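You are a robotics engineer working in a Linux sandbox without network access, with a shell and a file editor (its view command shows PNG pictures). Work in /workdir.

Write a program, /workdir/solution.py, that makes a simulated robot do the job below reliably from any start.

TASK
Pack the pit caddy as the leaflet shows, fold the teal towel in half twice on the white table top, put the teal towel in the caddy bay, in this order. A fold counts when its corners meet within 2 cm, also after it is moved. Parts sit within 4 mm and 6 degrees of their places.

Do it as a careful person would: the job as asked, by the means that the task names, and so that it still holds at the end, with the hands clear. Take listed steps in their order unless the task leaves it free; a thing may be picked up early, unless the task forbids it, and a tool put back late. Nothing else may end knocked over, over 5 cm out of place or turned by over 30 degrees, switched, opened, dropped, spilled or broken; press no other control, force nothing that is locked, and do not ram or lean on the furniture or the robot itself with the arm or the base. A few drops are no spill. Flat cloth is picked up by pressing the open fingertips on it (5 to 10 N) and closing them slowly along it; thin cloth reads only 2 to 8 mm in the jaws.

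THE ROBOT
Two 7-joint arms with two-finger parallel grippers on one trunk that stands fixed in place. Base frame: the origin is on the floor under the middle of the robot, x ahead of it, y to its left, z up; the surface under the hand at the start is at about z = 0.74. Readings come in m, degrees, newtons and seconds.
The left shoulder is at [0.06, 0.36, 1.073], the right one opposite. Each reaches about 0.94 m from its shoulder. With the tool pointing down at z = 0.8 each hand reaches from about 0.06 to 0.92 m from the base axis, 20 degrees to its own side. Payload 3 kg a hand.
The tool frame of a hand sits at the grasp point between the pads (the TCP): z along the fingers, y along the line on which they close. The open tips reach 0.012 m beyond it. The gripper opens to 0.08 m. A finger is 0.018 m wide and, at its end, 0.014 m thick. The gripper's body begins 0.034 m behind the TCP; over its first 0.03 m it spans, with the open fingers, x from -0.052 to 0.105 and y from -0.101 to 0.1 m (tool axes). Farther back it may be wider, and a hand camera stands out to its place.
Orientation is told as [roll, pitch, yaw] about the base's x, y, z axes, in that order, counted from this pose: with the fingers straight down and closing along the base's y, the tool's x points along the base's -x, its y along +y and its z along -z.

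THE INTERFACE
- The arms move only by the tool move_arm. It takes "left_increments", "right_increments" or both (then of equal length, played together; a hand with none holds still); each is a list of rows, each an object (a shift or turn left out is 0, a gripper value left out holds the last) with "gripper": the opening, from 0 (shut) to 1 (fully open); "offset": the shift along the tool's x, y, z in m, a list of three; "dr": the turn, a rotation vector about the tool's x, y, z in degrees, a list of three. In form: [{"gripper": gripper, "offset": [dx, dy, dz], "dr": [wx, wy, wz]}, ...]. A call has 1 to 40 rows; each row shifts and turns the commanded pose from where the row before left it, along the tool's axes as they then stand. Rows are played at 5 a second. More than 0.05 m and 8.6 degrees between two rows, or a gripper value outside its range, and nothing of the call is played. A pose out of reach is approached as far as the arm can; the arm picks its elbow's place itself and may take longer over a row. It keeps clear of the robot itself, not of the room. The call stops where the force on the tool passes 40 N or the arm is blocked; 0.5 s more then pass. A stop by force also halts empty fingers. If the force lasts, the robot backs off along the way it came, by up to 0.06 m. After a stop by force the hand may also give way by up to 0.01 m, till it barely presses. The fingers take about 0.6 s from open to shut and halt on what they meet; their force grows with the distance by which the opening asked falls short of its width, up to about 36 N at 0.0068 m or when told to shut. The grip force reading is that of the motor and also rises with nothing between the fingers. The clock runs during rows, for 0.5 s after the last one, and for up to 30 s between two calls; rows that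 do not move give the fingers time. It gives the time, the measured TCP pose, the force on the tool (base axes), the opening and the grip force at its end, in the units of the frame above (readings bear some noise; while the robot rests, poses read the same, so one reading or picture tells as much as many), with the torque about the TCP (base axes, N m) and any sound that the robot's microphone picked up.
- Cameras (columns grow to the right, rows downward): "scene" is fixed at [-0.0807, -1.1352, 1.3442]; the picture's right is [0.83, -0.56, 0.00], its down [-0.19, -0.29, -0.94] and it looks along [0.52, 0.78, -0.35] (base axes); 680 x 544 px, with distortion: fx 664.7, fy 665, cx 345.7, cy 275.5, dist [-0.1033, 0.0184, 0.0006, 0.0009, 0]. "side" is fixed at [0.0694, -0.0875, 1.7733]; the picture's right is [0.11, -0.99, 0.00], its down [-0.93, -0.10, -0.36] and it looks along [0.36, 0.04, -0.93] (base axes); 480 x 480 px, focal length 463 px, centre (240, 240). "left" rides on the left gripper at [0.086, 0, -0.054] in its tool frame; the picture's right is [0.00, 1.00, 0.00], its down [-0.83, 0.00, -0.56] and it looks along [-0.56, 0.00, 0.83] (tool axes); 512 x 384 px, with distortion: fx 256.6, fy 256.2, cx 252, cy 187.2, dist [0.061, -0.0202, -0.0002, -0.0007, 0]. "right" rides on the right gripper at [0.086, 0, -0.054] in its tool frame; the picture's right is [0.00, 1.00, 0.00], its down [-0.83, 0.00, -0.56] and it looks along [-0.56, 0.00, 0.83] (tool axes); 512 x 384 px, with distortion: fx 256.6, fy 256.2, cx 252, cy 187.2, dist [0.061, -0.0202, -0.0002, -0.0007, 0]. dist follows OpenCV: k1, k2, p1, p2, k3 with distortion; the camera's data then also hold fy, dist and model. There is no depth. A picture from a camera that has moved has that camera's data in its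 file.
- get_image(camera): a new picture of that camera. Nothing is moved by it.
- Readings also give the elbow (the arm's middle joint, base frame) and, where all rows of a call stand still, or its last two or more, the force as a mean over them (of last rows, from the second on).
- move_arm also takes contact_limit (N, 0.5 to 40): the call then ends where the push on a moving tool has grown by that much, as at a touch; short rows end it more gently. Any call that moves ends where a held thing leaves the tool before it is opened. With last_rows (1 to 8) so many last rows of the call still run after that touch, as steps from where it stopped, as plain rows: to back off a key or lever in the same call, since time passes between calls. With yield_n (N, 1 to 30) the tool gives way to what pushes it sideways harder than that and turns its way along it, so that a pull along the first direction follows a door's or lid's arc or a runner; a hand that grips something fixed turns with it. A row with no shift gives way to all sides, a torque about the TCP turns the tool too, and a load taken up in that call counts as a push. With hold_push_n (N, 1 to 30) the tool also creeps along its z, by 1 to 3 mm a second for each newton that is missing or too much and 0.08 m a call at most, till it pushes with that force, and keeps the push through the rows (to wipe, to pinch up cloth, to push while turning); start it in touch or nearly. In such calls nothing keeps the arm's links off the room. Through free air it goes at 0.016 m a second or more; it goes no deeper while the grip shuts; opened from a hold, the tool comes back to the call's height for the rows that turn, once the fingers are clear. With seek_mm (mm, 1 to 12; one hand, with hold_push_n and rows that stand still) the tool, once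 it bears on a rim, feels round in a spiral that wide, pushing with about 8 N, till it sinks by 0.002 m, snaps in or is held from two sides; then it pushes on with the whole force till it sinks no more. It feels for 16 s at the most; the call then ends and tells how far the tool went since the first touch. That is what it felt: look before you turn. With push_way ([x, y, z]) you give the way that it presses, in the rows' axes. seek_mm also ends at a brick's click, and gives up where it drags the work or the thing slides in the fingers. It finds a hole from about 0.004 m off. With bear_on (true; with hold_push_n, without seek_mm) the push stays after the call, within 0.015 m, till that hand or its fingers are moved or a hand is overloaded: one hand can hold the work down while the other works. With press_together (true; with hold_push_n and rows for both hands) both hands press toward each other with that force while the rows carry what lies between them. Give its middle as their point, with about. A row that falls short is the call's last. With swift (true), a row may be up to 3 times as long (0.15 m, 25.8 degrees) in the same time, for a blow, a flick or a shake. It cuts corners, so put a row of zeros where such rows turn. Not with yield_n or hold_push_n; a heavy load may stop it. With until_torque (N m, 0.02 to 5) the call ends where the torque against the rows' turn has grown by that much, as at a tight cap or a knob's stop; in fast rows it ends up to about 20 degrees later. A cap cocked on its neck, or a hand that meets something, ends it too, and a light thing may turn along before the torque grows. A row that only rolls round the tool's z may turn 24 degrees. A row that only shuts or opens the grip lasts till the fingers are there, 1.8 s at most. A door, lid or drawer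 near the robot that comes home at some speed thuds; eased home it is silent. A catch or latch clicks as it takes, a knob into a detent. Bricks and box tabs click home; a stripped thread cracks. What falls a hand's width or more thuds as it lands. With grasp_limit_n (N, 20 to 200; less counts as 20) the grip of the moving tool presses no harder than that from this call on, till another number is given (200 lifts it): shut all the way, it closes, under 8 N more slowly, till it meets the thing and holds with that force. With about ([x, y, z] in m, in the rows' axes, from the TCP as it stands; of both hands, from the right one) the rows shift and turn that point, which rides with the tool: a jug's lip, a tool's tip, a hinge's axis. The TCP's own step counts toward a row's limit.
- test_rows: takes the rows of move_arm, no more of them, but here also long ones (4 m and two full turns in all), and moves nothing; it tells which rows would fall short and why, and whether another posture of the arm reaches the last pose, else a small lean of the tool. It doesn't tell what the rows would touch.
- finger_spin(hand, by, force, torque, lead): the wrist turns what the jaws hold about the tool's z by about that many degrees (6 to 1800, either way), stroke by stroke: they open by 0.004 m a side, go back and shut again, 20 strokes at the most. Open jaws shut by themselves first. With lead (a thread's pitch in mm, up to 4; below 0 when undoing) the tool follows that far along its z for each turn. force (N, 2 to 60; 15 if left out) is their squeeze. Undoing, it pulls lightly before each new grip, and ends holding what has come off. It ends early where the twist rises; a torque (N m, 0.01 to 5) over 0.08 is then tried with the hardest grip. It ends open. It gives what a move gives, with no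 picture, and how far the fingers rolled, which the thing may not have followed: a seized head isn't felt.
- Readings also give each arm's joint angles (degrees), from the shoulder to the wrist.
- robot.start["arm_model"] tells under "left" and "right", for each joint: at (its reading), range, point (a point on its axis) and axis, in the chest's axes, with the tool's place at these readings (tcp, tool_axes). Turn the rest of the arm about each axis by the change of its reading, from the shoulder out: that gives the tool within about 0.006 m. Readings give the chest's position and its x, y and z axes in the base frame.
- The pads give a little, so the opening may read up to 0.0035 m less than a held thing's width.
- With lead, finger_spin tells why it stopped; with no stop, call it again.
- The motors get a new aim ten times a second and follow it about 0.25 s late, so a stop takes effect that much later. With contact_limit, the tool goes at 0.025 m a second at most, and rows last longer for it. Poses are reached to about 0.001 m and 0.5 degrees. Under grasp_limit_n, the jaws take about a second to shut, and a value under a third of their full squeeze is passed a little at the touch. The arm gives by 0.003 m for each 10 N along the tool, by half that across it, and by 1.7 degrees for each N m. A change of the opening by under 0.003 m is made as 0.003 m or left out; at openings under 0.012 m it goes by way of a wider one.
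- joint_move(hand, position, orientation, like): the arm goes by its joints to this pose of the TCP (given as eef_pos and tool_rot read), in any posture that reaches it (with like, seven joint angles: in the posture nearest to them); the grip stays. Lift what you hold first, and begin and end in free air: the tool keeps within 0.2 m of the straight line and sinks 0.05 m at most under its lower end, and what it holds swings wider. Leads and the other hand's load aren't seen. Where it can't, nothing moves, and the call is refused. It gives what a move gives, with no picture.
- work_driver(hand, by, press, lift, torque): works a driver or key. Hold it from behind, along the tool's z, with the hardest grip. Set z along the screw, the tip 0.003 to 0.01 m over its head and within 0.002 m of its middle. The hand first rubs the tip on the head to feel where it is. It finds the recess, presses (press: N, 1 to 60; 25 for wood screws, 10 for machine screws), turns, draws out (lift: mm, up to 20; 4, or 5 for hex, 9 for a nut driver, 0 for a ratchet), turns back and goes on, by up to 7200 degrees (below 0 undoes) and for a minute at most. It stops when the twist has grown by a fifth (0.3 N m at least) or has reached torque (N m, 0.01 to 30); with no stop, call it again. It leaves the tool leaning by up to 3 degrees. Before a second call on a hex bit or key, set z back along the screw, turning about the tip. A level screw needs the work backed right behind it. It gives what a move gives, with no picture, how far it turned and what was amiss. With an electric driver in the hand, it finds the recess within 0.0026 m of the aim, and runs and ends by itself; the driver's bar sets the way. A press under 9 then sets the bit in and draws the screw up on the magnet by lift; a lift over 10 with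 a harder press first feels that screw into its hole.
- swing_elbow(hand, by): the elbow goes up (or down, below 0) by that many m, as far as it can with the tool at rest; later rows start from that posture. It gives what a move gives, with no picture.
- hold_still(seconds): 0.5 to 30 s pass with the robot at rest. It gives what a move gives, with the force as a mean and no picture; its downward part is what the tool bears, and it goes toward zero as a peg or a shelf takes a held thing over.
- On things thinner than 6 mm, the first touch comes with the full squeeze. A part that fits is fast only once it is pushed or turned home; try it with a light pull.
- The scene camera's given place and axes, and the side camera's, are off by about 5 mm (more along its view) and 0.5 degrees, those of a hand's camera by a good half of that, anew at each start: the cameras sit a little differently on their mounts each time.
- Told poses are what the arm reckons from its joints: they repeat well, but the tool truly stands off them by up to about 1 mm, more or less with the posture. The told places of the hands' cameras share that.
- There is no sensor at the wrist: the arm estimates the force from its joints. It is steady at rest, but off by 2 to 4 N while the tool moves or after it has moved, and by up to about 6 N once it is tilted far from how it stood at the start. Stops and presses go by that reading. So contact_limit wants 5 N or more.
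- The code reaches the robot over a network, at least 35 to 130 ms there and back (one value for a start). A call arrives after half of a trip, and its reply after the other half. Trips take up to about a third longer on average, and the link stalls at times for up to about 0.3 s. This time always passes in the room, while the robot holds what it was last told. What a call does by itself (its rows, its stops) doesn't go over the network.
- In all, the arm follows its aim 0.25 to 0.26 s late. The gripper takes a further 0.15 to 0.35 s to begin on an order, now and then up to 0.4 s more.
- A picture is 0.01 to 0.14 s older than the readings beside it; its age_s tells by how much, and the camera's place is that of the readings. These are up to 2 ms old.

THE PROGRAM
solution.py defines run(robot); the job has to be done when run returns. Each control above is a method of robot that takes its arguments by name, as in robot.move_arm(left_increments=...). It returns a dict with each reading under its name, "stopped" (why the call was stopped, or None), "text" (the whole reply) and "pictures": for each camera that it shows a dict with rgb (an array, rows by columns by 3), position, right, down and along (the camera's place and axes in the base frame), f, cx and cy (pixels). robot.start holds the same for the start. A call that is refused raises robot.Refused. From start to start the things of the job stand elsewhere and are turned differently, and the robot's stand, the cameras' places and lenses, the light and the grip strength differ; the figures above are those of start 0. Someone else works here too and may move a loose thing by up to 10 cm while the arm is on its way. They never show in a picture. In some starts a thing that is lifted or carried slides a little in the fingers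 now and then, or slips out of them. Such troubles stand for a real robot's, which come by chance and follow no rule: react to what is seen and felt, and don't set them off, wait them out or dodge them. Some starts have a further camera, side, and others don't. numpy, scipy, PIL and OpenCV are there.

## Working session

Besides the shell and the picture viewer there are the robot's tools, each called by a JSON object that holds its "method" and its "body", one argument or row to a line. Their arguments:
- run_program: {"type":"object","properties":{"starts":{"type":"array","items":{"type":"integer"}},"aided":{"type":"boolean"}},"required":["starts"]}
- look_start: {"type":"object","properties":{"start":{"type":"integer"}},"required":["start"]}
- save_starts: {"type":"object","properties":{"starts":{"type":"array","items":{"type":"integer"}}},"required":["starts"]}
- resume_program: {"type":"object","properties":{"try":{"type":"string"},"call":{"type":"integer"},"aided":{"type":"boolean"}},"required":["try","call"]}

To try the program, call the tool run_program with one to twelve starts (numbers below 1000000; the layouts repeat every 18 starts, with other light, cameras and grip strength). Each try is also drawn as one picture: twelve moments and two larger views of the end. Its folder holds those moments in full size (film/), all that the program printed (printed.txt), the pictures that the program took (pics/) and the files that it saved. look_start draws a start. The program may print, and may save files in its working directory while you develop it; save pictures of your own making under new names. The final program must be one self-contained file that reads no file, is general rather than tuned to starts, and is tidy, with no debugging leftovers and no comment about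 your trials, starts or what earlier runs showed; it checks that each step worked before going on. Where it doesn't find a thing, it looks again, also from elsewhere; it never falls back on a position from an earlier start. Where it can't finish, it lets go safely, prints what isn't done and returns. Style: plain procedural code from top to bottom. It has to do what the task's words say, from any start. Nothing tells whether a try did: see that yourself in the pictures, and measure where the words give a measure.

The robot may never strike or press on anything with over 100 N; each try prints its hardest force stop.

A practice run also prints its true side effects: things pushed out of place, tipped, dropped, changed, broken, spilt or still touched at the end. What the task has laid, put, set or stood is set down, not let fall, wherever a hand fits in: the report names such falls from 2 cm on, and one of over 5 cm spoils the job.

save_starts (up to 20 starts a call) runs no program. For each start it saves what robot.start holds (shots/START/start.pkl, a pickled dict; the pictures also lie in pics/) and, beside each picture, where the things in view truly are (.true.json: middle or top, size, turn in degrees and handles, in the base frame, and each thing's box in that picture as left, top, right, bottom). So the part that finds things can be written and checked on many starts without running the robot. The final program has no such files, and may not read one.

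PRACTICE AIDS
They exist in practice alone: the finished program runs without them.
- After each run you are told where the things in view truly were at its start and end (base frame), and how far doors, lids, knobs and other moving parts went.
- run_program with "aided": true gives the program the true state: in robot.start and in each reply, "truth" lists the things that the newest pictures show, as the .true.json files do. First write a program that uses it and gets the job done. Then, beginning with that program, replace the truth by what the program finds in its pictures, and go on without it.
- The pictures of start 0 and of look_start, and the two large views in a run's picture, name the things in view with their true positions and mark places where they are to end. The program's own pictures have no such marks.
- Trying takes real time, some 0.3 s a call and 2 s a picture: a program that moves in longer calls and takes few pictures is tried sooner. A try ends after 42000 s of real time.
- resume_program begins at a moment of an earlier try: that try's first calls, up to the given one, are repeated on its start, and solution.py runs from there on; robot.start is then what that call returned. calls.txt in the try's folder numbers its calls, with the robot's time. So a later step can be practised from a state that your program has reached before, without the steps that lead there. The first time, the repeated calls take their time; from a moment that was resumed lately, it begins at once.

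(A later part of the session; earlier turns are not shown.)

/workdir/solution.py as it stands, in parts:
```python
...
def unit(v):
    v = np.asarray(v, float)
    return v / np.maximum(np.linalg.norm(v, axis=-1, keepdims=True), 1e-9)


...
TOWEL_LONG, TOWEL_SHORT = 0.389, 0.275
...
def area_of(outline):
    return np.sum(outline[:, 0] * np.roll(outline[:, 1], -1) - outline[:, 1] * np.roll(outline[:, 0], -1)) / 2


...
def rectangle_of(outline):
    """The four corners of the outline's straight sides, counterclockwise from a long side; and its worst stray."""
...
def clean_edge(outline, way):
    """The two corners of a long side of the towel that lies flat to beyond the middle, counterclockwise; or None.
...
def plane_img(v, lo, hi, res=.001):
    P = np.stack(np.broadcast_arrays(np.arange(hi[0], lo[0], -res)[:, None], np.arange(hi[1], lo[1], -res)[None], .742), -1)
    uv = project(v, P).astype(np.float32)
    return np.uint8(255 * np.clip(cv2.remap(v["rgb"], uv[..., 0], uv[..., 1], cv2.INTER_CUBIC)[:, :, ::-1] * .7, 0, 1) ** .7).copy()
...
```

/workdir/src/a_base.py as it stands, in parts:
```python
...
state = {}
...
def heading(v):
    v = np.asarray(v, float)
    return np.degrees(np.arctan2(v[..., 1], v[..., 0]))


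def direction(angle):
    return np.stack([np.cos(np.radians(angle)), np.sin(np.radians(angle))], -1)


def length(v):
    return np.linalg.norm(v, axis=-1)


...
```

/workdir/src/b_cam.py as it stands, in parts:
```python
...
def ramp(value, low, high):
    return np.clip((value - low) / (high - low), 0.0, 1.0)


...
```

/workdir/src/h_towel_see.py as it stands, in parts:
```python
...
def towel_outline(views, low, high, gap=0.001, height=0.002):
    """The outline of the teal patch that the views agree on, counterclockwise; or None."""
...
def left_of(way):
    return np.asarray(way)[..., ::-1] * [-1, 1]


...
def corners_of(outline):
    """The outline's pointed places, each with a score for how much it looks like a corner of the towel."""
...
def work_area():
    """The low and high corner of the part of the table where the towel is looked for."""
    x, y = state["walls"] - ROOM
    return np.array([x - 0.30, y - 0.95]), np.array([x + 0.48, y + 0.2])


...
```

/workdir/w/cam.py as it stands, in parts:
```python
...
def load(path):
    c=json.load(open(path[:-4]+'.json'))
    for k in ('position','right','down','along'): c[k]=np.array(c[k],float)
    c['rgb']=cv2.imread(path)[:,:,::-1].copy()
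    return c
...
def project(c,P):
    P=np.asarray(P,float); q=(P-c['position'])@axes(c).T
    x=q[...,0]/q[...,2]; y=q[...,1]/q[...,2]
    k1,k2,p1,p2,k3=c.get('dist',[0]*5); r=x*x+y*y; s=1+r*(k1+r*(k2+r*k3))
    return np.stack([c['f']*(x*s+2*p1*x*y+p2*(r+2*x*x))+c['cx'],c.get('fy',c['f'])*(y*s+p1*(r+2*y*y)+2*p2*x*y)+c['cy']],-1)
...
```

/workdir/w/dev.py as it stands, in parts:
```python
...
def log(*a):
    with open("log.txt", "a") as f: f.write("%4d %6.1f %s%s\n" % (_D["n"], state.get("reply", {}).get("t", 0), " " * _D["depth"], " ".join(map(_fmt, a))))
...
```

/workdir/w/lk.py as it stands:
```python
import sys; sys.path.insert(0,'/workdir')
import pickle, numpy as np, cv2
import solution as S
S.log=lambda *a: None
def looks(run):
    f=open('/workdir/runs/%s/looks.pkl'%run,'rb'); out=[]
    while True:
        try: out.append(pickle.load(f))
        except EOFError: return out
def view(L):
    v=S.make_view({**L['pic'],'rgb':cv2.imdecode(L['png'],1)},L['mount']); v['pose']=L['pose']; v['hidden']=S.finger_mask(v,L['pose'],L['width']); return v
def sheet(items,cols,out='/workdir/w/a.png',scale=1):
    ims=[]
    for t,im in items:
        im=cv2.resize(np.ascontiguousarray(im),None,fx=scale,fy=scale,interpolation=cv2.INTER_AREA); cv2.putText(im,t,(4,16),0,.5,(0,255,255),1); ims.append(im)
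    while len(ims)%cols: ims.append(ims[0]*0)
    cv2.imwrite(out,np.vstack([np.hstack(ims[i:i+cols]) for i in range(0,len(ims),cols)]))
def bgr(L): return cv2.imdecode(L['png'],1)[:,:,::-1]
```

```bash
cd /workdir/w && cat > t2.py <<'E'
from lk import *
D=pickle.load(open('ds.pkl','rb'))
rows=[]
for k,d in enumerate(D):
    S.state.update(d['L'][1]['state']); vs=[view(L) for L in d['L']]
    o=S.towel_outline(vs,*S.work_area()); d['o']=o
    d['os']=[S.towel_outline([v],*S.work_area()) for v in vs]; d['at']=[v['at'] for v in vs]
    cs=S.corners_of(o); per=[S.corners_of(x) for x in d['os']]
    for c in cs:
        dist=S.length(d['tc'][:,:2]-c['tip']); j=dist.argmin()
        m=[min(p,key=lambda q:S.length(q['tip']-c['tip'])) for p in per]
        rows.append((k,c['score'],c['angle'],dist[j],d['tc'][j,2]-.74,S.length(m[0]['tip']-m[1]['tip']),m[0]['score'],m[1]['score']))
pickle.dump(D,open('ds2.pkl','wb'))
R=np.array(rows); np.save('R.npy',R)
for lo,hi in((0,.05),(.05,.3),(.3,.6),(.6,.8),(.8,1.01)):
    r=R[(R[:,1]>=lo)&(R[:,1]<hi)]; print('score',lo,hi,len(r),'true<12mm %.2f <30mm %.2f'%((r[:,3]<.012).mean(),(r[:,3]<.03).mean()))
s2=np.sqrt(R[:,6]*R[:,7])*S.ramp(R[:,5],.02,.005)
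for lo,hi in((0,.05),(.05,.3),(.3,.6),(.6,.8),(.8,1.01)):
    r=R[(s2>=lo)&(s2<hi)]; print('both',lo,hi,len(r),'true<12mm %.2f <30mm %.2f'%((r[:,3]<.012).mean(),(r[:,3]<.03).mean()))
for lo,hi in((0,.003),(.003,.006),(.006,.012),(.012,.025),(.025,1)):
    r=R[(R[:,5]>=lo)&(R[:,5]<hi)]; print('par',lo,hi,len(r),'true<12mm %.2f <30mm %.2f'%((r[:,3]<.012).mean(),(r[:,3]<.03).mean()))
n=np.array([[ (S.length(d['o']-c[:2]).min()<.012) for c in d['tc']] for d in D]).sum(1); print('corners on outline',np.bincount(n))
E
python3 t2.py
```

```text
score 0 0.05 112 true<12mm 0.27 <30mm 0.50
score 0.05 0.3 103 true<12mm 0.14 <30mm 0.28
score 0.3 0.6 96 true<12mm 0.46 <30mm 0.58
score 0.6 0.8 85 true<12mm 0.61 <30mm 0.76
score 0.8 1.01 84 true<12mm 0.73 <30mm 0.75
both 0 0.05 263 true<12mm 0.25 <30mm 0.46
both 0.05 0.3 70 true<12mm 0.31 <30mm 0.44
both 0.3 0.6 53 true<12mm 0.60 <30mm 0.72
both 0.6 0.8 40 true<12mm 0.80 <30mm 0.80
both 0.8 1.01 54 true<12mm 0.89 <30mm 0.89
par 0 0.003 67 true<12mm 0.88 <30mm 0.90
par 0.003 0.006 93 true<12mm 0.65 <30mm 0.73
par 0.006 0.012 71 true<12mm 0.37 <30mm 0.54
par 0.012 0.025 67 true<12mm 0.16 <30mm 0.40
par 0.025 1 182 true<12mm 0.25 <30mm 0.42
corners on outline [ 1  5  9 42 36]
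```

```bash
cd /workdir/w && cat > t3.py <<'E'
from lk import *
D=pickle.load(open('ds2.pkl','rb'))
T=[];F=[]
for k,d in enumerate(D):
    S.state.update(d['L'][1]['state']); vs=[view(L) for L in d['L']]
    for c in S.corners_of(d['o']):
        dist=S.length(d['tc'][:,:2]-c['tip']).min()
        if c['score']<.5 or .012<dist<.03: continue
        g=np.arange(-.025,.06,.0008); w=S.direction(S.heading(c['inward'])-45)
        P=c['tip']+g[:,None,None]*w+g[None,:,None]*S.left_of(w); P=np.dstack([P,np.full(P.shape[:2],.742)])
        ims=[]
        for v in vs:
            uv=S.project(v,P).astype(np.float32)
            ims.append(np.uint8(255*np.clip(cv2.remap(v['rgb'],uv[...,0],uv[...,1],cv2.INTER_CUBIC)[:,:,::-1]*.8,0,1)**.7))
        (T if dist<.012 else F).append(('%d %.2f'%(k,c['score']),np.hstack(ims)))
print(len(T),len(F))
sheet(F[:40]+T[::3][:40],8)
E
python3 t3.py
```

```text
127 53
```

View /workdir/w/a.png

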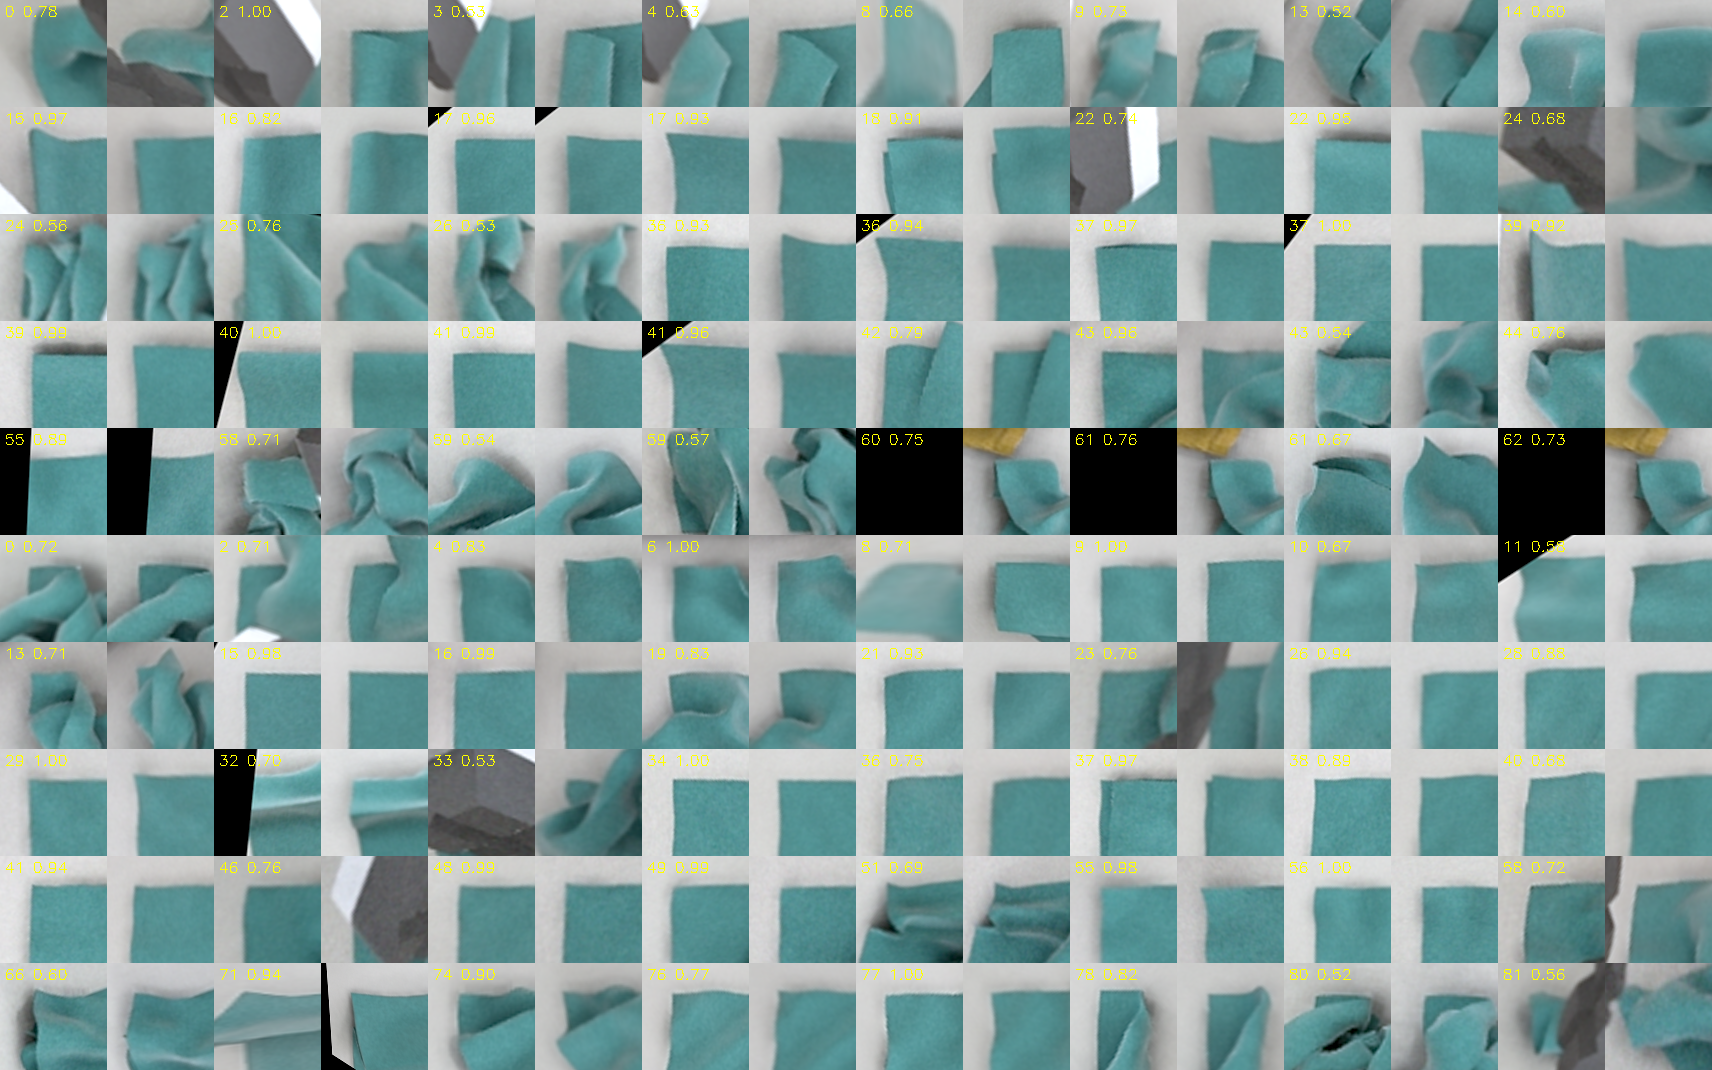

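```bash
cd /workdir && awk '$1>=366 && $1<=386' runs/055_start4/log.txt | grep -v "set_jaws\|move None" | cut -c1-330; echo; awk '$1>=445 && $1<=462' runs/055_start4/log.txt | grep -v "set_jaws\|move None" | cut -c1-420; echo;  awk '$1>=323 && $1<=336' runs/055_start14/log.txt | grep -v "set_jaws\|move None" | cut -c1-420
```

```text
 367  551.3   STOP stopped in row 4 (left hand): touch; the commanded pose now lies on the row's line, as far along as the tool got [] [l, [ 0.4992 -0.1008  1.1399], [ 1.1 -1.3 -0.2], 0.0024] [r, [ 0.4989 -0.3449  1.1399], [ 0.2  1.1 -0.3], 0.0024]
 368  553.3  pull_taut  0.46 -> 0.2366 
 369  553.3   in_reach -> True 
 371  567.8  lay_down -> True [-0. -1.] [  0.33  -0.36   0.79  -0.1  -15.1    0.3 ] [  0.56  -0.36   0.79   0.3  -14.8  180.1 ] 
 373  570.9 spread_once -> None 
 374  570.9 STOP stopped in row 5 (left hand): the arm was blocked (arm near the other arm); the commanded pose is now the measured one [] [l, [ 0.3261 -0.3589  0.898 ], [ 0.8 -1.   0.4], 0.0602] [r, [ 0.5612 -0.4565  0.8976], [ 1.4  1.3 -1.9], 0.0598]
 375  574.0 STOP stopped in row 3 (left hand): the arm was blocked (arm near the other arm); the commanded pose is now the measured one [] [r, [ 0.5618 -0.4778  0.9103], [ 0.9  0.4 -1.8], 0.0598]
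 376  575.1 STOP stopped in row 1 (left hand): the arm was blocked (arm near the other arm); the commanded pose is now the measured one [] [l, [ 0.3273 -0.3579  0.8966], [ 1.7  0.  -0.3], 0.0602]
 377  575.8 STOP stopped in row 1 (left hand): the arm was blocked (arm near the other arm); the commanded pose is now the measured one [] [r, [ 0.5621 -0.4765  0.9103], [ 1.1  0.6 -1.8], 0.0598]
 378  576.5 STOP stopped in row 1 (left hand): the arm was blocked (arm near the other arm); the commanded pose is now the measured one [] [l, [ 0.3273 -0.3579  0.8966], [ 1.6  0.1 -0.4], 0.0602]
 379  577.2 SWING {hand:left,by:0.2} [0.1988, 0.098, 1.21] [0.217, -0.388, 1.358]
 380  578.1 SWING {hand:right,by:0.2} [0.1988, 0.098, 1.21] [0.217, -0.388, 1.358]
 381  579.0 STOP stopped in row 1 (left hand): the arm was blocked (arm near the other arm); the commanded pose is now the measured one [] [l, [ 0.3274 -0.358   0.8966], [ 1.6  0.1 -0.4], 0.0799] [r, [ 0.5621 -0.4765  0.9103], [ 1.2  0.5 -1.7], 0.0796]
 383  579.6 TRUE [ 0.336 -0.362  0.741  0.587 -0.373  0.741  0.589 -0.033  0.741  0.316 -0.037  0.741] [0.251 0.34  0.273 0.326 0.415 0.432]
 383  579.6 clean_edge -> None 
 383  579.6 > spread_once
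 384  579.6   in_reach -> True 
 384  579.6  plan_pair -> [3.033, {left:[{tip:[ 0.5799 -0.0378],inward:[-0.7067 -0.7075],angle:90.89,score:0.8386,index:390}, -135, 90.74, -15],right:[{tip:[ 0.5842 -0.3713],inward:[-0.6704  0.742 ],angle:85.9,score:0.9365,index:223}, 175, 90.74, -15]}] 

 445  691.5 TRUE [ 0.523 -0.226  0.741  0.407 -0.331  0.741  0.47  -0.363  0.741  0.528 -0.142  0.742] [0.156 0.071 0.228 0.084 0.147 0.224]
 445  691.5 clean_edge -> None 
 445  691.5 > spread_once
 446  691.5   in_reach -> True 
 446  691.5  plan_pair -> [0.5359, {left:[{tip:[ 0.5281 -0.1455],inward:[-0.5995 -0.8004],angle:92.16,score:0.9819,index:220}, -81.83, 19.46, -15],right:[{tip:[ 0.3904 -0.1941],inward:[ 0.968  -0.2508],angle:94.27,score:0.4254,index:294}, -59.53, 19.46, -15]}] 
 453  714.1   nip  left [   0.5162   -0.1863    0.7539    0.      -15.     -171.8318] -> True {left:0.0024,right:0.05} 
 453  714.1  take_corner -> -1 
 456  715.4    STOP stopped in row 2 (left hand): the arm was blocked (arm near the other arm); the commanded pose is now the measured one [] [r, [ 0.4372 -0.2123  0.8245], [ 0.1  0.3 -0.2], 0.05]
 457  716.6    STOP stopped in row 2 (left hand): the arm was blocked (arm near the other arm); the commanded pose is now the measured one [] [r, [ 0.4371 -0.2111  0.7935], [ 0.4  1.8 -0.2], 0.05]
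 458  718.7    STOP stopped in row 3 (left hand): the arm was blocked (arm near the other arm); the commanded pose is now the measured one [] [r, [ 0.437  -0.211   0.7915], [0.  2.3 0.3], 0.05, [-0.15  0.12  0.07], [  0.  -15.   46.3]]
 459  719.7    STOP stopped in row 5 (right hand): the arm was blocked (arm near the other arm); the commanded pose is now the measured one [] [r, [ 0.4369 -0.2107  0.7845], [1.  2.3 0.4], 0.0398, [-0.18  0.22  0.11], [  0.  -15.   46.3]]
 460  721.5    STOP stopped in row 3 (right hand): the arm was blocked (forearm on the other arm); the commanded pose is now the measured one [] [r, [ 0.4372 -0.211   0.7829], [0.1 1.8 0.9], 0.0398, [-0.13  0.09  0.1 ], [  0.  -15.   46.3]]
 461  722.5    STOP stopped in row 4 (right hand): the arm was blocked (forearm on the other arm); the commanded pose is now the measured one [] [r, [ 0.4375 -0.2099  0.7784], [0.1 2.  1.1], 0.035, [-0.14 -0.02  0.1 ], [ -0.1 -15.1  46.4]]
 462  725.4   nip  right [  0.4374  -0.2103   0.7539   0.     -15.      46.5689] -> True {left:0.0024,right:0.002} 
 462  725.4  take_corner -> 1 

 323  413.9 TRUE [ 0.712 -0.007  0.741  0.659 -0.081  0.741  0.84  -0.086  0.741  0.804  0.079  0.742] [0.091 0.181 0.169 0.126 0.15  0.216]
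 323  413.9 clean_edge -> None 
 323  413.9 > spread_once
 324  413.9   in_reach -> True 
 324  413.9  plan_pair -> [0.3693, {left:[{tip:[0.7973 0.0775],inward:[-0.0796 -0.9968],angle:100.8,score:0.5535,index:246}, -94.56, 33.33, 12],right:[{tip:[ 0.6414 -0.025 ],inward:[ 0.9257 -0.3782],angle:99.05,score:0.5595,index:345}, -56.67, 33.33, -15]}] 
 325  413.9  STOP stopped in row 30 (left hand): the arm was blocked (arm near the other arm); the commanded pose is now the measured one [] [l, [0.7695 0.0574 1.0105], [ 0.1 -1.9 -1.6], 0.0497] [r, [ 0.6449 -0.0668  1.0121], [ 1.2 -1.1 -2.2], 0.05]
 325  423.2 spread_once -> None 
 327  425.0 SWING {hand:left,by:0.2} [0.3031, 0.2758, 1.274] [0.1589, -0.3451, 1.384]
 328  425.9 SWING {hand:right,by:0.2} [0.3031, 0.2758, 1.274] [0.1589, -0.3451, 1.384]
 331  432.9 TRUE [ 0.712 -0.007  0.741  0.659 -0.081  0.741  0.84  -0.086  0.741  0.804  0.079  0.742] [0.091 0.181 0.169 0.126 0.15  0.216]
 331  432.9 clean_edge -> None 
 331  432.9 > spread_once
 332  432.9   in_reach -> True 
 332  432.9  plan_pair -> [0.3933, {left:[{tip:[0.7993 0.0779],inward:[-0.0606 -0.9982],angle:98.56,score:0.6582,index:244}, -93.48, 33.38, 12],right:[{tip:[ 0.6419 -0.0258],inward:[ 0.925  -0.3801],angle:99.13,score:0.5562,index:347}, -56.62, 33.38, -15]}] 
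 336  444.3    TEXT left hand out of reach, approached as far as the arm can: row 1 (row 1: the arm would meet the other arm; short by 0.025 m and 0.0 degrees)
```

```bash
cd /workdir && awk '$1>=508 && $1<=523' runs/055_start0/log.txt | grep -v "set_jaws\|move None" | cut -c1-380; ls runs/055_start4 runs/055_start4/film; sed -n 378,381p runs/055_start4/calls.txt | cut -c1-300
```

```text
 508  833.9  pull_taut  0.46 -> 0.4287 
 509  833.9   in_reach -> True 
 511  845.4  lay_down -> True [-0.2588 -0.9659] [  0.34  -0.35   0.79  -0.05 -15.02 -15.05] [  0.75  -0.46   0.79  -0.02  12.05 165.05] 
 513  848.3 spread_once -> None 
 514  848.3 TEXT left hand out of reach, approached as far as the arm can: row 6 (row 6: the arm would meet the other arm; short by 0.02 m and 0.0 degrees)
 516  852.0 TEXT left hand out of reach, approached as far as the arm can: row 1 (row 1: the arm would meet the other arm; short by 0.005 m and 0.0 degrees)
 518  853.6 TEXT left hand out of reach, approached as far as the arm can: row 1 (row 1: the arm would meet the other arm; short by 0.02 m and 0.0 degrees)
 519  854.4 SWING {hand:left,by:0.2} [0.2038, 0.1259, 1.249] [0.291, -0.4571, 1.283]
 520  855.5 SWING {hand:right,by:0.2} [0.2038, 0.1259, 1.249] [0.291, -0.4571, 1.283]
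 521  856.4 TEXT left hand out of reach, approached as far as the arm can: row 1 (row 1: the arm would meet the other arm; short by 0.04 m and 0.0 degrees)
 523  857.8 TRUE [ 0.371 -0.401  0.741  0.511 -0.249  0.75   0.771 -0.501  0.741  0.701 -0.292  0.741] [0.207 0.362 0.22  0.348 0.412 0.195]
 523  857.8 clean_edge -> None 
 523  857.8 > spread_once
runs/055_start4:
calls.txt
film
film.png
log.txt
looks.pkl
pics
printed.txt
s01_see.png
s02_see.png
s03_see.png
s04_see.png
s05_see.png
s06_see.png
s07_see.png
s08_see.png
s09_see.png
s10_see.png
s11_see.png
s12_see.png
solution.py
state.pkl

runs/055_start4/film:
00_0s.png
01_40s.png
02_82s.png
03_125s.png
04_181s.png
05_262s.png
06_327s.png
07_453s.png
08_633s.png
09_786s.png
10_920s.png
11_1074s.png
378 577.2 s move_arm
379 578.1 s swing_elbow
380 579.0 s swing_elbow
381 579.6 s move_arm
```

```bash
cd /workdir && cat > w/picks.py <<'E'
import sys,re,numpy as np
for run in sys.argv[1:]:
    txt=open('/workdir/runs/%s/log.txt'%run).read()
    if 'PACKED' in txt: txt=txt[txt.index('PACKED'):]
    print('==',run); cur=''
    for l in txt.splitlines():
        m=re.match(r'\s*(\d+)\s+([\d.]+)\s+(.*)',l)
        if not m: continue
        n,t,r=m.groups()
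        if r.startswith('TRUE'):
            tc=np.array(re.search(r'\[(.*?)\]',r).group(1).split(),float).reshape(4,3)
            d=np.array(re.findall(r'\[(.*?)\]',r)[1].split(),float)
            if 'lay' in cur: print(cur,'=> sides',(d[:4]*100).round().astype(int))
            cur='%4s'%n
        elif r.startswith('nip') and 'True' in r and 'FOLD' not in cur:
            h=r.split()[1]; p=np.array(re.search(r'\[(.*?)\]',r).group(1).split(),float); w=re.search(h+r':([\d.e-]+)',r[r.index('->'):]).group(1)
            dd=np.linalg.norm(tc[:,:2]-p[:2],axis=1); o=dd.argsort(); cur+=' %s:c%d@%.0f(%.0f) w%.1f'%(h[0],o[0],dd[o[0]]*100,dd[o[1]]*100,float(w)*1000)
        elif r.startswith('> fold'): cur+=' FOLD'
        elif r.startswith('pull_taut'): cur+=' taut%s'%r.split('->')[1].split()[0][:5]
        elif r.startswith('lay_down') and 'True' in r: cur+=' lay '+re.search(r'\[(.*?)\]',r).group(1)
E
python3 w/picks.py 055_start{0,1,14,2,4,9,15} | grep -v FOLD
```

```text
== 055_start0
 293 r:c1@5(5) w6.4 lay -0.2588  0.9659 => sides [ 8 19  4 17]
 315 l:c1@3(9) w12.8 r:c3@1(3) w2.2 taut0.223 lay 0.866 0.5   => sides [ 5 25  4 25]
 344 l:c1@3(4) w5.1 r:c3@7(8) w2.6 taut0.214 lay 0.866 0.5   => sides [ 8 24  7 25]
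 375 l:c1@4(10) w4.8 r:c2@2(6) w2.2 taut0.209 lay 0.866 0.5   => sides [13 22  7 30]
 430 l:c1@4(10) w6.7 r:c2@2(6) w1.9 taut0.245 lay 0.866 0.5   => sides [13 21  9 34]
 459 l:c1@4(13) w6.1 r:c3@5(6) w1.9 taut0.251 lay 0.866 0.5   => sides [17 20 18 35]
 488 l:c0@4(13) w2.2 r:c2@5(14) w2.9 taut0.428 lay -0.2588 -0.9659 => sides [21 36 22 35]
 523 l:c1@5(16) w2.2 r:c2@5(18) w2.6 taut0.322 lay 0.866 0.5   => sides [27 33 18 39]
 553 l:c0@5(22) w2.9 r:c3@5(15) w2.2 taut0.346 lay -0.9659 -0.2588 => sides [21 37 23 38]
 582 l:c1@4(17) w2.6 r:c2@5(18) w2.6 taut0.358 lay 0.7071 0.7071 => sides [20 38 23 38]
== 055_start1
 405 r:c1@5(5) w6.7 lay -0.2588  0.9659 => sides [13 24 14 22]
 427 l:c1@5(8) w2.3 r:c3@5(10) w2.5 taut0.409 lay -0.9659 -0.2588 => sides [20 24  7 30]
 456 l:c0@4(16) w2.5 r:c3@5(8) w3.0 taut0.378 lay 0.9659 0.2588 => sides [21 39 20 39]
 593 l:c3@14(15) w2.3 r:c2@4(5) w2.3 taut0.149 lay -0.866 -0.5   => sides [20 30 19 22]
 656 l:c2@3(17) w1.7 r:c1@5(15) w2.5 taut0.319 lay 0.9659 0.2588 => sides [19 32 19 38]
== 055_start14
 359 r:c2@4(11) w2.2 lay  0.5   -0.866 => sides [14 26 10 29]
 383 l:c1@2(12) w3.4 r:c2@3(9) w3.4 taut0.297 lay 1. 0. => sides [13 32 17 29]
 412 l:c0@8(10) w3.2 r:c2@3(16) w2.7 taut0.378 lay 1. 0. => sides [14 37 24 29]
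 473 l:c1@5(9) w2.9 r:c2@5(22) w4.6 taut0.323 lay -1. -0. => sides [18 30 24 39]
 510 l:c0@4(14) w2.2 r:c3@5(20) w2.2 taut0.349 lay 1. 0. => sides [19 37 20 33]
 539 l:c0@6(13) w2.4 r:c3@6(15) w2.2 taut0.415 lay 1. 0. => sides [19 35 10 36]
 576 l:c1@3(16) w2.7 r:c2@5(6) w2.9 taut0.346 lay -1. -0. => sides [23 36 22 39]
== 055_start2
 542 r:c0@1(10) w7.3 lay -0.5    0.866 => sides [11 22  6 29]
 565 l:c0@3(8) w7.0 r:c3@3(4) w3.2 taut0.340 lay 0.7071 0.7071 => sides [20 36 15 34]
 594 l:c0@3(20) w3.2 r:c3@5(13) w2.4 taut0.298 lay -0.5   -0.866 => sides [18 29 12 35]
 674 l:c0@4(12) w4.9 r:c3@2(10) w3.0 taut0.320 lay -0.5   -0.866 => sides [21 30  8 34]
 703 l:c1@5(17) w2.4 r:c3@3(5) w2.4 taut0.284 lay 0.866 0.5   => sides [22 31 13 28]
 732 l:c1@6(13) w2.7 r:c0@4(19) w2.4 taut0.189 lay -0. -1. => sides [20 32 27 36]
 769 l:c3@4(23) w2.4 r:c0@5(15) w2.4 taut0.353 lay 0.7071 0.7071 => sides [19 38 22 34]
== 055_start4
 299 r:c1@5(6) w5.8 lay -0.2588  0.9659 => sides [ 8 24  8 16]
 321 l:c0@2(8) w7.1 r:c2@4(5) w3.7 taut0.245 lay 0.866 0.5   => sides [27 30 15 31]
 350 l:c0@5(26) w2.4 r:c1@5(24) w2.4 taut0.236 lay -0. -1. => sides [25 34 27 33]
 418 l:c1@3(10) w2.4 lay -0.5   -0.866 => sides [16  7 23  8]
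 445 l:c0@4(5) w2.4 r:c0@9(11) w2.0 taut0.148 lay -0.5   -0.866 => sides [10 19 15 27]
 477 l:c1@5(9) w2.7 r:c3@5(17) w6.5 taut0.380 lay 0.9659 0.2588 => sides [26 32 18 25]
 506 l:c0@5(12) w2.0 r:c2@4(12) w2.0 taut0.376 lay -0.9659 -0.2588 => sides [25 33 21 37]
 535 l:c0@5(20) w2.0 r:c2@3(18) w4.8 taut0.403 lay -0.9659 -0.2588 => sides [21 31 20 38]
 564 l:c0@5(22) w4.8 r:c3@5(15) w2.7 taut0.370 lay 0.7071 0.7071 => sides [18 19 18 36]
 593 l:c0@5(18) w2.7 r:c3@6(13) w2.4 taut0.355 lay -0.9659 -0.2588 => sides [18 20  9 36]
== 055_start9
 427 l:c3@5(8) w4.1 r:c1@5(6) w7.5 taut0.172 lay 0.9659 0.2588 => sides [ 6 13 11 16]
 488 l:c3@5(11) w3.6 r:c0@1(6) w1.9 taut0.263 lay -0.2588 -0.9659 => sides [10 30 24 21]
 517 l:c2@5(19) w2.7 r:c0@2(12) w4.1 taut0.358 lay 0.866 0.5   => sides [25 38 23 35]
 546 l:c3@5(18) w2.4 lay -0.5   -0.866 => sides [12 22 22 26]
 569 l:c2@5(15) w6.6 lay -0.5   -0.866 => sides [18 18 22 23]
 591 l:c0@5(17) w2.4 r:c1@4(5) w3.7 taut0.291 lay 1. 0. => sides [19 22 24 31]
 620 l:c0@5(14) w3.9 r:c2@6(21) w3.2 taut0.370 lay 0.7071 0.7071 => sides [16 23 13 31]
 649 l:c0@5(18) w2.6 r:c3@5(8) w2.2 taut0.300 lay -1. -0. => sides [20 14 16 32]
 678 l:c0@6(15) w4.3 lay 0.866 0.5   => sides [15 16  8 26]
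 700 l:c1@5(13) w6.8 r:c3@4(5) w2.4 taut0.176 lay -0. -1. => sides [15 19 13 16]
== 055_start15
 423 l:c3@5(10) w2.2 r:c2@5(11) w2.9 taut0.178 lay 0.9659 0.2588 => sides [22 25 23 32]
 452 l:c3@4(19) w2.6 r:c0@5(17) w2.0 taut0.354 lay -1. -0. => sides [26 39 23 38]
 535 l:c2@5(5) w2.2 r:c1@5(5) w2.2 taut0.371 lay 0.7071 0.7071 => sides [24 39 22 39]
 713 r:c2@5(6) w6.4 lay -0.5    0.866 => sides [16 18 17 21]
```

```bash
cd /workdir/w && cat > t4.py <<'E'
from lk import *
from solution import *
D=pickle.load(open('ds2.pkl','rb')); items=[]
for k,d in enumerate(D):
    o=d['o']
    if area_of(o)<.07: continue
    S.state.update(d['L'][1]['state']); way=S.state['way']; vs=[view(L) for L in d['L']]
    corners=rectangle_of(o)[0]; out=''
    for first,second in (corners[:2],corners[2:]):
        ahead=unit(second-first); along,depth=(o-first)@ahead,(o-first)@left_of(ahead)
        if left_of(ahead)@way<.5: continue
        fl=[along[(depth>.02)&(depth<TOWEL_SHORT/2+.025)&(side*(along-TOWEL_LONG/2)>0)] for side in(-1,1)]
        if min(map(len,fl))==0: continue
        s,e=map(np.median,fl); base=depth[(depth<.1)&(along>s+.025)&(along<e-.025)]
        out='fl %.0f %.0f L%.0f b%.0f d%.0f'%(np.ptp(fl[0])*1e3,np.ptp(fl[1])*1e3,(e-s)*1e3,np.abs(base).max()*1e3,np.median(depth[depth>.19].tolist() or 0)*1e3)
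    mid=o.mean(0); im=plane_img(min(vs,key=lambda v:length(v['at'][:2]-mid)),mid-.25,mid+.25,.0016)
    cv2.putText(im,out,(4,300),0,.5,(255,0,0),1)
    items.append(('%s %d %s'%(d['run'][4:],d['n'],'OK' if clean_edge(o,way) else ''),im))
sheet(items,6)
E
python3 t4.py
```

```text
(no output)
```

View /workdir/w/a.png

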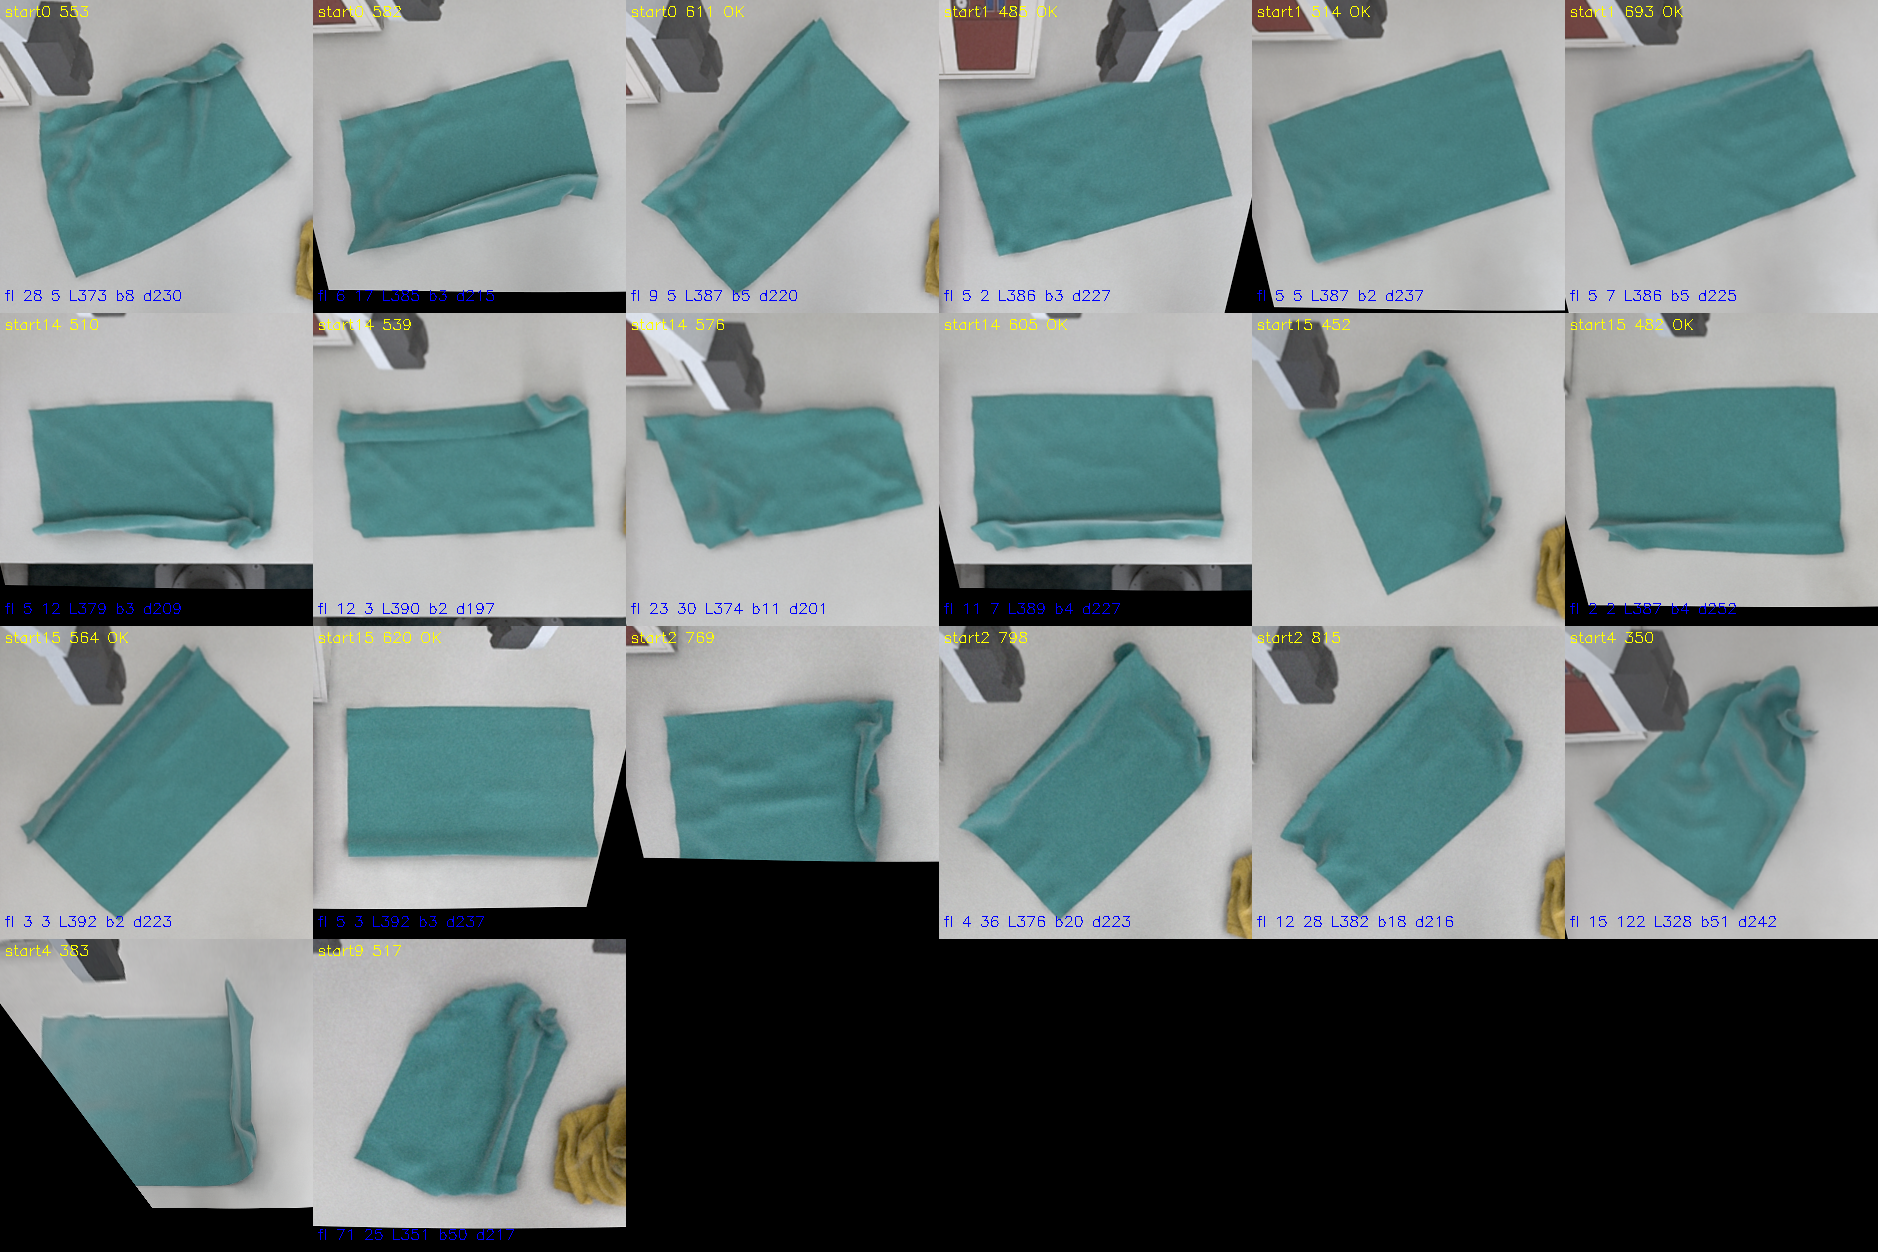

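```bash
cd /workdir && (awk '$1>=508 && $1<=530' runs/055_start15/log.txt; awk '$1>=590 && $1<=593' runs/055_start15/log.txt; awk '$1>=646 && $1<=680' runs/055_start15/log.txt; awk '$1>=540 && $1<=587' runs/055_start1/log.txt; awk '$1>=719' runs/055_start1/log.txt) | grep -v "set_jaws\|move None\|SWING\|in_reach -> True\|touch;\|plan_\|clean_edge" | cut -c1-230
```

```text
 508  728.7 TRUE [ 0.687 -0.263  0.741  0.69  -0.257  0.741  0.436  0.046  0.747  0.435  0.039  0.741] [0.007 0.395 0.009 0.393 0.398 0.391]
 508  728.7 RECT [394. 133. 393. 132.] 5 -> [[ 0.4639 -0.1893], [-0.7656 -0.6433]]
 508  728.7 > fold_across  [ 0.4639 -0.1893] [-0.7656 -0.6433]
 511  735.2  edge_near view511r [ 0.4639 -0.1893] [-0.7656 -0.6433] -> [ 0.4678 -0.1861] 
 511  735.2  > take_ridge  right [ 0.4653 -0.1882] [-0.7656 -0.6433]
 515  747.6   nip  right [  0.4734  -0.1814   0.7539   0.     -15.      40.0392] -> True {left:0.0499,right:0.0022} 
 521  763.0   nip  right [  0.4718  -0.1827   0.7539   0.     -15.      40.0392] -> True {left:0.0499,right:0.0035} 
 527  778.5   nip  right [  0.4749  -0.1801   0.7539   0.     -15.      40.0392] -> True {left:0.0499,right:0.0035} 
 529  781.1  take_ridge -> False 
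 529  781.1  > give_up 
 529  781.1  give_up -> None 
 529  781.1 fold_across -> True 
 590  899.5 TRUE [ 0.679 -0.38   0.741  0.682 -0.374  0.741  0.339 -0.179  0.741  0.338 -0.185  0.741] [0.007 0.395 0.006 0.393 0.395 0.393]
 590  899.5 RECT [393. 131. 394. 136.] 6 -> [[ 0.5723 -0.1689], [0.5007 0.8656]]
 590  899.5 > fold_across  [ 0.5723 -0.1689] [0.5007 0.8656]
 590  899.5 fold_across -> False 
 590  899.5 > spread_once
 646 1007.1 TRUE [ 0.684 -0.264  0.741  0.687 -0.257  0.744  0.436  0.047  0.743  0.434  0.042  0.741] [0.008 0.394 0.006 0.395 0.398 0.392]
 646 1007.1 RECT [395. 132. 394. 136.] 5.2 -> [[ 0.4619 -0.1898], [-0.763  -0.6464]]
 646 1007.1 > fold_across  [ 0.4619 -0.1898] [-0.763  -0.6464]
 649 1013.0  edge_near view649r [ 0.4619 -0.1898] [-0.763  -0.6464] -> [ 0.4646 -0.1875] 
 649 1013.0  > take_ridge  right [ 0.4629 -0.189 ] [-0.763  -0.6464]
 652 1016.0    STOP stopped in row 4 (right hand): the force on the tool passed its limit at 50 N (the readings are from after the stop); the commanded pose is now the measured one [] [r, [ 0.471  -0.1826  0.7562], [-1.2  1.5  0. 
 654 1028.2   nip  right [  0.4709  -0.1821   0.7539   0.     -15.      40.2718] -> True {left:0.0495,right:0.0022} 
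 660 1039.3   nip  right [  0.4694  -0.1834   0.7539   0.     -15.      40.2718] -> True {left:0.0495,right:0.0031} 
 666 1056.2   nip  right [  0.4725  -0.1808   0.7539   0.     -15.      40.2718] -> True {left:0.0495,right:0.0046} 
 670 1066.5  take_ridge -> True 
 673 1077.4  lay_down -> True [0.0047 1.    ] [  0.34  -0.02   0.77  -0.02 -15.94  -0.23] [  0.46  -0.02   0.77   0.   -19.85 179.67] 
 675 1081.4 fold_across -> True 
 680 1093.3 TRUE [ 0.358 -0.173  0.741  0.362 -0.148  0.741  0.311 -0.154  0.744  0.314 -0.159  0.741] [0.025 0.051 0.007 0.046 0.051 0.049]
 680 1093.3 refit_caddy [view680l] [ 0.4585  0.2808 -0.27  ] -> [[ 0.4575  0.2803 -0.2752], 1] 
 680 1093.3 RECT [180. 185. 216. 131.] 25.2 -> None
 540  766.2 TRUE [ 0.398 -0.064  0.748  0.401 -0.067  0.745  0.7   -0.323  0.741  0.701 -0.315  0.742] [0.005 0.394 0.008 0.394 0.398 0.389]
 540  766.2 RECT [397. 134. 396. 138.] 6.3 -> [[ 0.4661 -0.2914], [-0.6483 -0.7614]]
 540  766.2 > fold_across  [ 0.4661 -0.2914] [-0.6483 -0.7614]
 543  771.9  edge_near view543r [ 0.4661 -0.2914] [-0.6483 -0.7614] -> [ 0.4693 -0.2876] 
 543  771.9  > take_ridge  right [ 0.4672 -0.29  ] [-0.6483 -0.7614]
 547  784.5   nip  right [  0.4741  -0.282    0.7539   0.     -15.      49.5842] -> True {left:0.05,right:0.0023} 
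 553  799.4   nip  right [  0.4728  -0.2835   0.7539   0.     -15.      49.5842] -> True {left:0.05,right:0.0034} 
 559  810.9   nip  right [  0.4754  -0.2805   0.7539   0.     -15.      49.5842] -> True {left:0.05,right:0.0036} 
 563  819.5  take_ridge -> True 
 566  829.6  lay_down -> True [0.0017 1.    ] [  0.35  -0.1    0.77  -0.08 -16.1   -0.1 ] [  0.46  -0.1    0.77   0.   -19.98 179.85] 
 568  836.5 fold_across -> True 
 573  847.1 TRUE [ 0.345 -0.249  0.749  0.349 -0.254  0.747  0.356 -0.253  0.741  0.342 -0.23   0.741] [0.007 0.009 0.027 0.021 0.014 0.026]
 573  847.1 refit_caddy [view573l] [ 0.4603  0.1798 -0.0948] -> [[0.4599 0.1805 0.0937], 1] 
 573  847.1 RECT [205. 140. 189. 138.] 9.3 -> [[ 0.419  -0.0574], [0.0674 0.9977]]
 573  847.1 > draw_packet  [ 0.419  -0.0574] [0.0674 0.9977] [[-0.045  -0.2454  0.09  ]
 576  850.0  edge_near view576l [ 0.419  -0.0574] [0.0674 0.9977] -> [ 0.4192 -0.0549] 
 580  856.0  nip  left [  0.4244  -0.0608   0.7572  -7.     -15.      -3.865 ] -> True {left:0.0025,right:0.08} 
 582  862.9 draw_packet -> False 
 587  869.3 TRUE [ 0.345 -0.247  0.749  0.349 -0.255  0.748  0.356 -0.254  0.741  0.342 -0.231  0.741] [0.009 0.01  0.027 0.018 0.015 0.026]
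 587  869.3 refit_caddy [view587l] [0.4599 0.1805 0.0937] -> [[0.4598 0.18   0.0805], 1] 
 587  869.3 RECT [205. 139. 185. 139.] 7.2 -> None
 [-0.0492 -0.2229  0.05  ]
 [-0.052  -0.2079  0.014 ]]
 719 1119.1 TRUE [ 0.685 -0.378  0.751  0.687 -0.376  0.748  0.346 -0.179  0.743  0.349 -0.188  0.757] [0.004 0.394 0.017 0.386 0.393 0.387]
 719 1119.1 RECT [390. 138. 401. 134.] 6.4 -> [[ 0.5832 -0.1705], [0.5012 0.8653]]
 719 1119.1 > fold_across  [ 0.5832 -0.1705] [0.5012 0.8653]
 722 1124.7  edge_near view722l [ 0.5832 -0.1705] [0.5012 0.8653] -> [ 0.5802 -0.1757] 
 722 1124.7  > take_ridge  left [ 0.5821 -0.1723] [0.5012 0.8653]
 726 1138.3   nip  left [   0.5768   -0.1815    0.7539    0.      -15.     -120.0808] -> True {left:0.0051,right:0.0498} 
 731 1150.7  take_ridge -> True 
 732 1150.7    short: left hand would fall short: row 4 (row 4: the arm would meet the other arm; short by 0.01 m and 4.0 degrees; another posture of th
 732 1150.7   in_reach -> False 
 733 1150.7    short: left hand would fall short: row 4 (row 4: the arm would meet the other arm; short by 0.021 m and 7.0 degrees; another posture of t
 733 1150.7   in_reach -> False 
 734 1150.7    short: left hand would fall short: row 4, 5 (row 4: the arm would meet the other arm; short by 0.043 m and 16.0 degrees; another posture 
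 734 1150.7   in_reach -> False 
 737 1161.8  lay_down -> True [0.1723 0.9851] [  0.37  -0.08   0.77   0.   -20.14  -9.99] [  0.48  -0.1    0.77   0.08 -16.03 170.01] 
 739 1165.4 fold_across -> True 
 745 1178.0 TRUE [ 0.489 -0.241  0.741  0.484 -0.254  0.741  0.494 -0.256  0.744  0.497 -0.245  0.759] [0.014 0.011 0.019 0.02  0.016 0.024]
 745 1178.0 refit_caddy [view745l] [0.4598 0.18   0.0805] -> [[0.4602 0.1804 0.0587], 1] 
 745 1178.0 RECT [202. 145. 197. 137.] 6.4 -> [[ 0.425  -0.0571], [-0.0337  0.9994]]
 745 1178.0 > draw_packet  [ 0.425  -0.0571] [-0.0337  0.9994] [[-0.0391 -0.245   0.09  ]
 [-0.0468 -0.2225  0.05  ]
 [-0.052  -0.2075  0.014 ]]
 748 1180.8  edge_near view748l [ 0.425  -0.0571] [-0.0337  0.9994] -> [ 0.425  -0.0566] 
 752 1187.1  nip  left [  0.4308  -0.0619   0.7572  -7.     -15.       1.9322] -> True {left:0.0036,right:0.0796} 
 755 1193.5 draw_packet -> True 
 760 1199.5 TRUE [ 0.492 -0.186  0.741  0.488 -0.198  0.741  0.498 -0.198  0.743  0.5   -0.187  0.76 ] [0.013 0.01  0.02  0.021 0.014 0.025]
 760 1199.5 refit_caddy [view760l] [0.4602 0.1804 0.0587] -> [[0.46   0.1802 0.0456], 1] 
 760 1199.5 RECT [200. 144. 197. 137.] 4.5 -> [[ 0.4083 -0.0071], [-0.1343  0.9909]]
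 760 1199.5 > draw_packet  [ 0.4083 -0.0071] [-0.1343  0.9909] arr(6, 3)
 763 1202.1  edge_near view763l [ 0.4083 -0.0071] [-0.1343  0.9909] -> [ 0.4084 -0.0076] 
 767 1208.4  nip  left [ 0.4029 -0.0139  0.7569 -7.     12.      7.7158] -> True {left:0.0046,right:0.0796} 
 770 1217.9 draw_packet -> True 
 775 1224.0 TRUE [0.469 0.089 0.745 0.466 0.082 0.745 0.473 0.082 0.749 0.473 0.091 0.765] [0.008 0.008 0.018 0.02  0.009 0.023]
 775 1224.0 refit_caddy [view775l] [0.46   0.1802 0.0456] -> [[0.4608 0.1802 0.0802], 1] 
 775 1224.0 RECT [204. 143. 202. 138.] 2.5 -> [[0.4059 0.2847], [-0.0143  0.9999]]
 775 1224.0 DONE
 776 1227.1 END [True, True, True, True, True, True, True, True, True, True]
```

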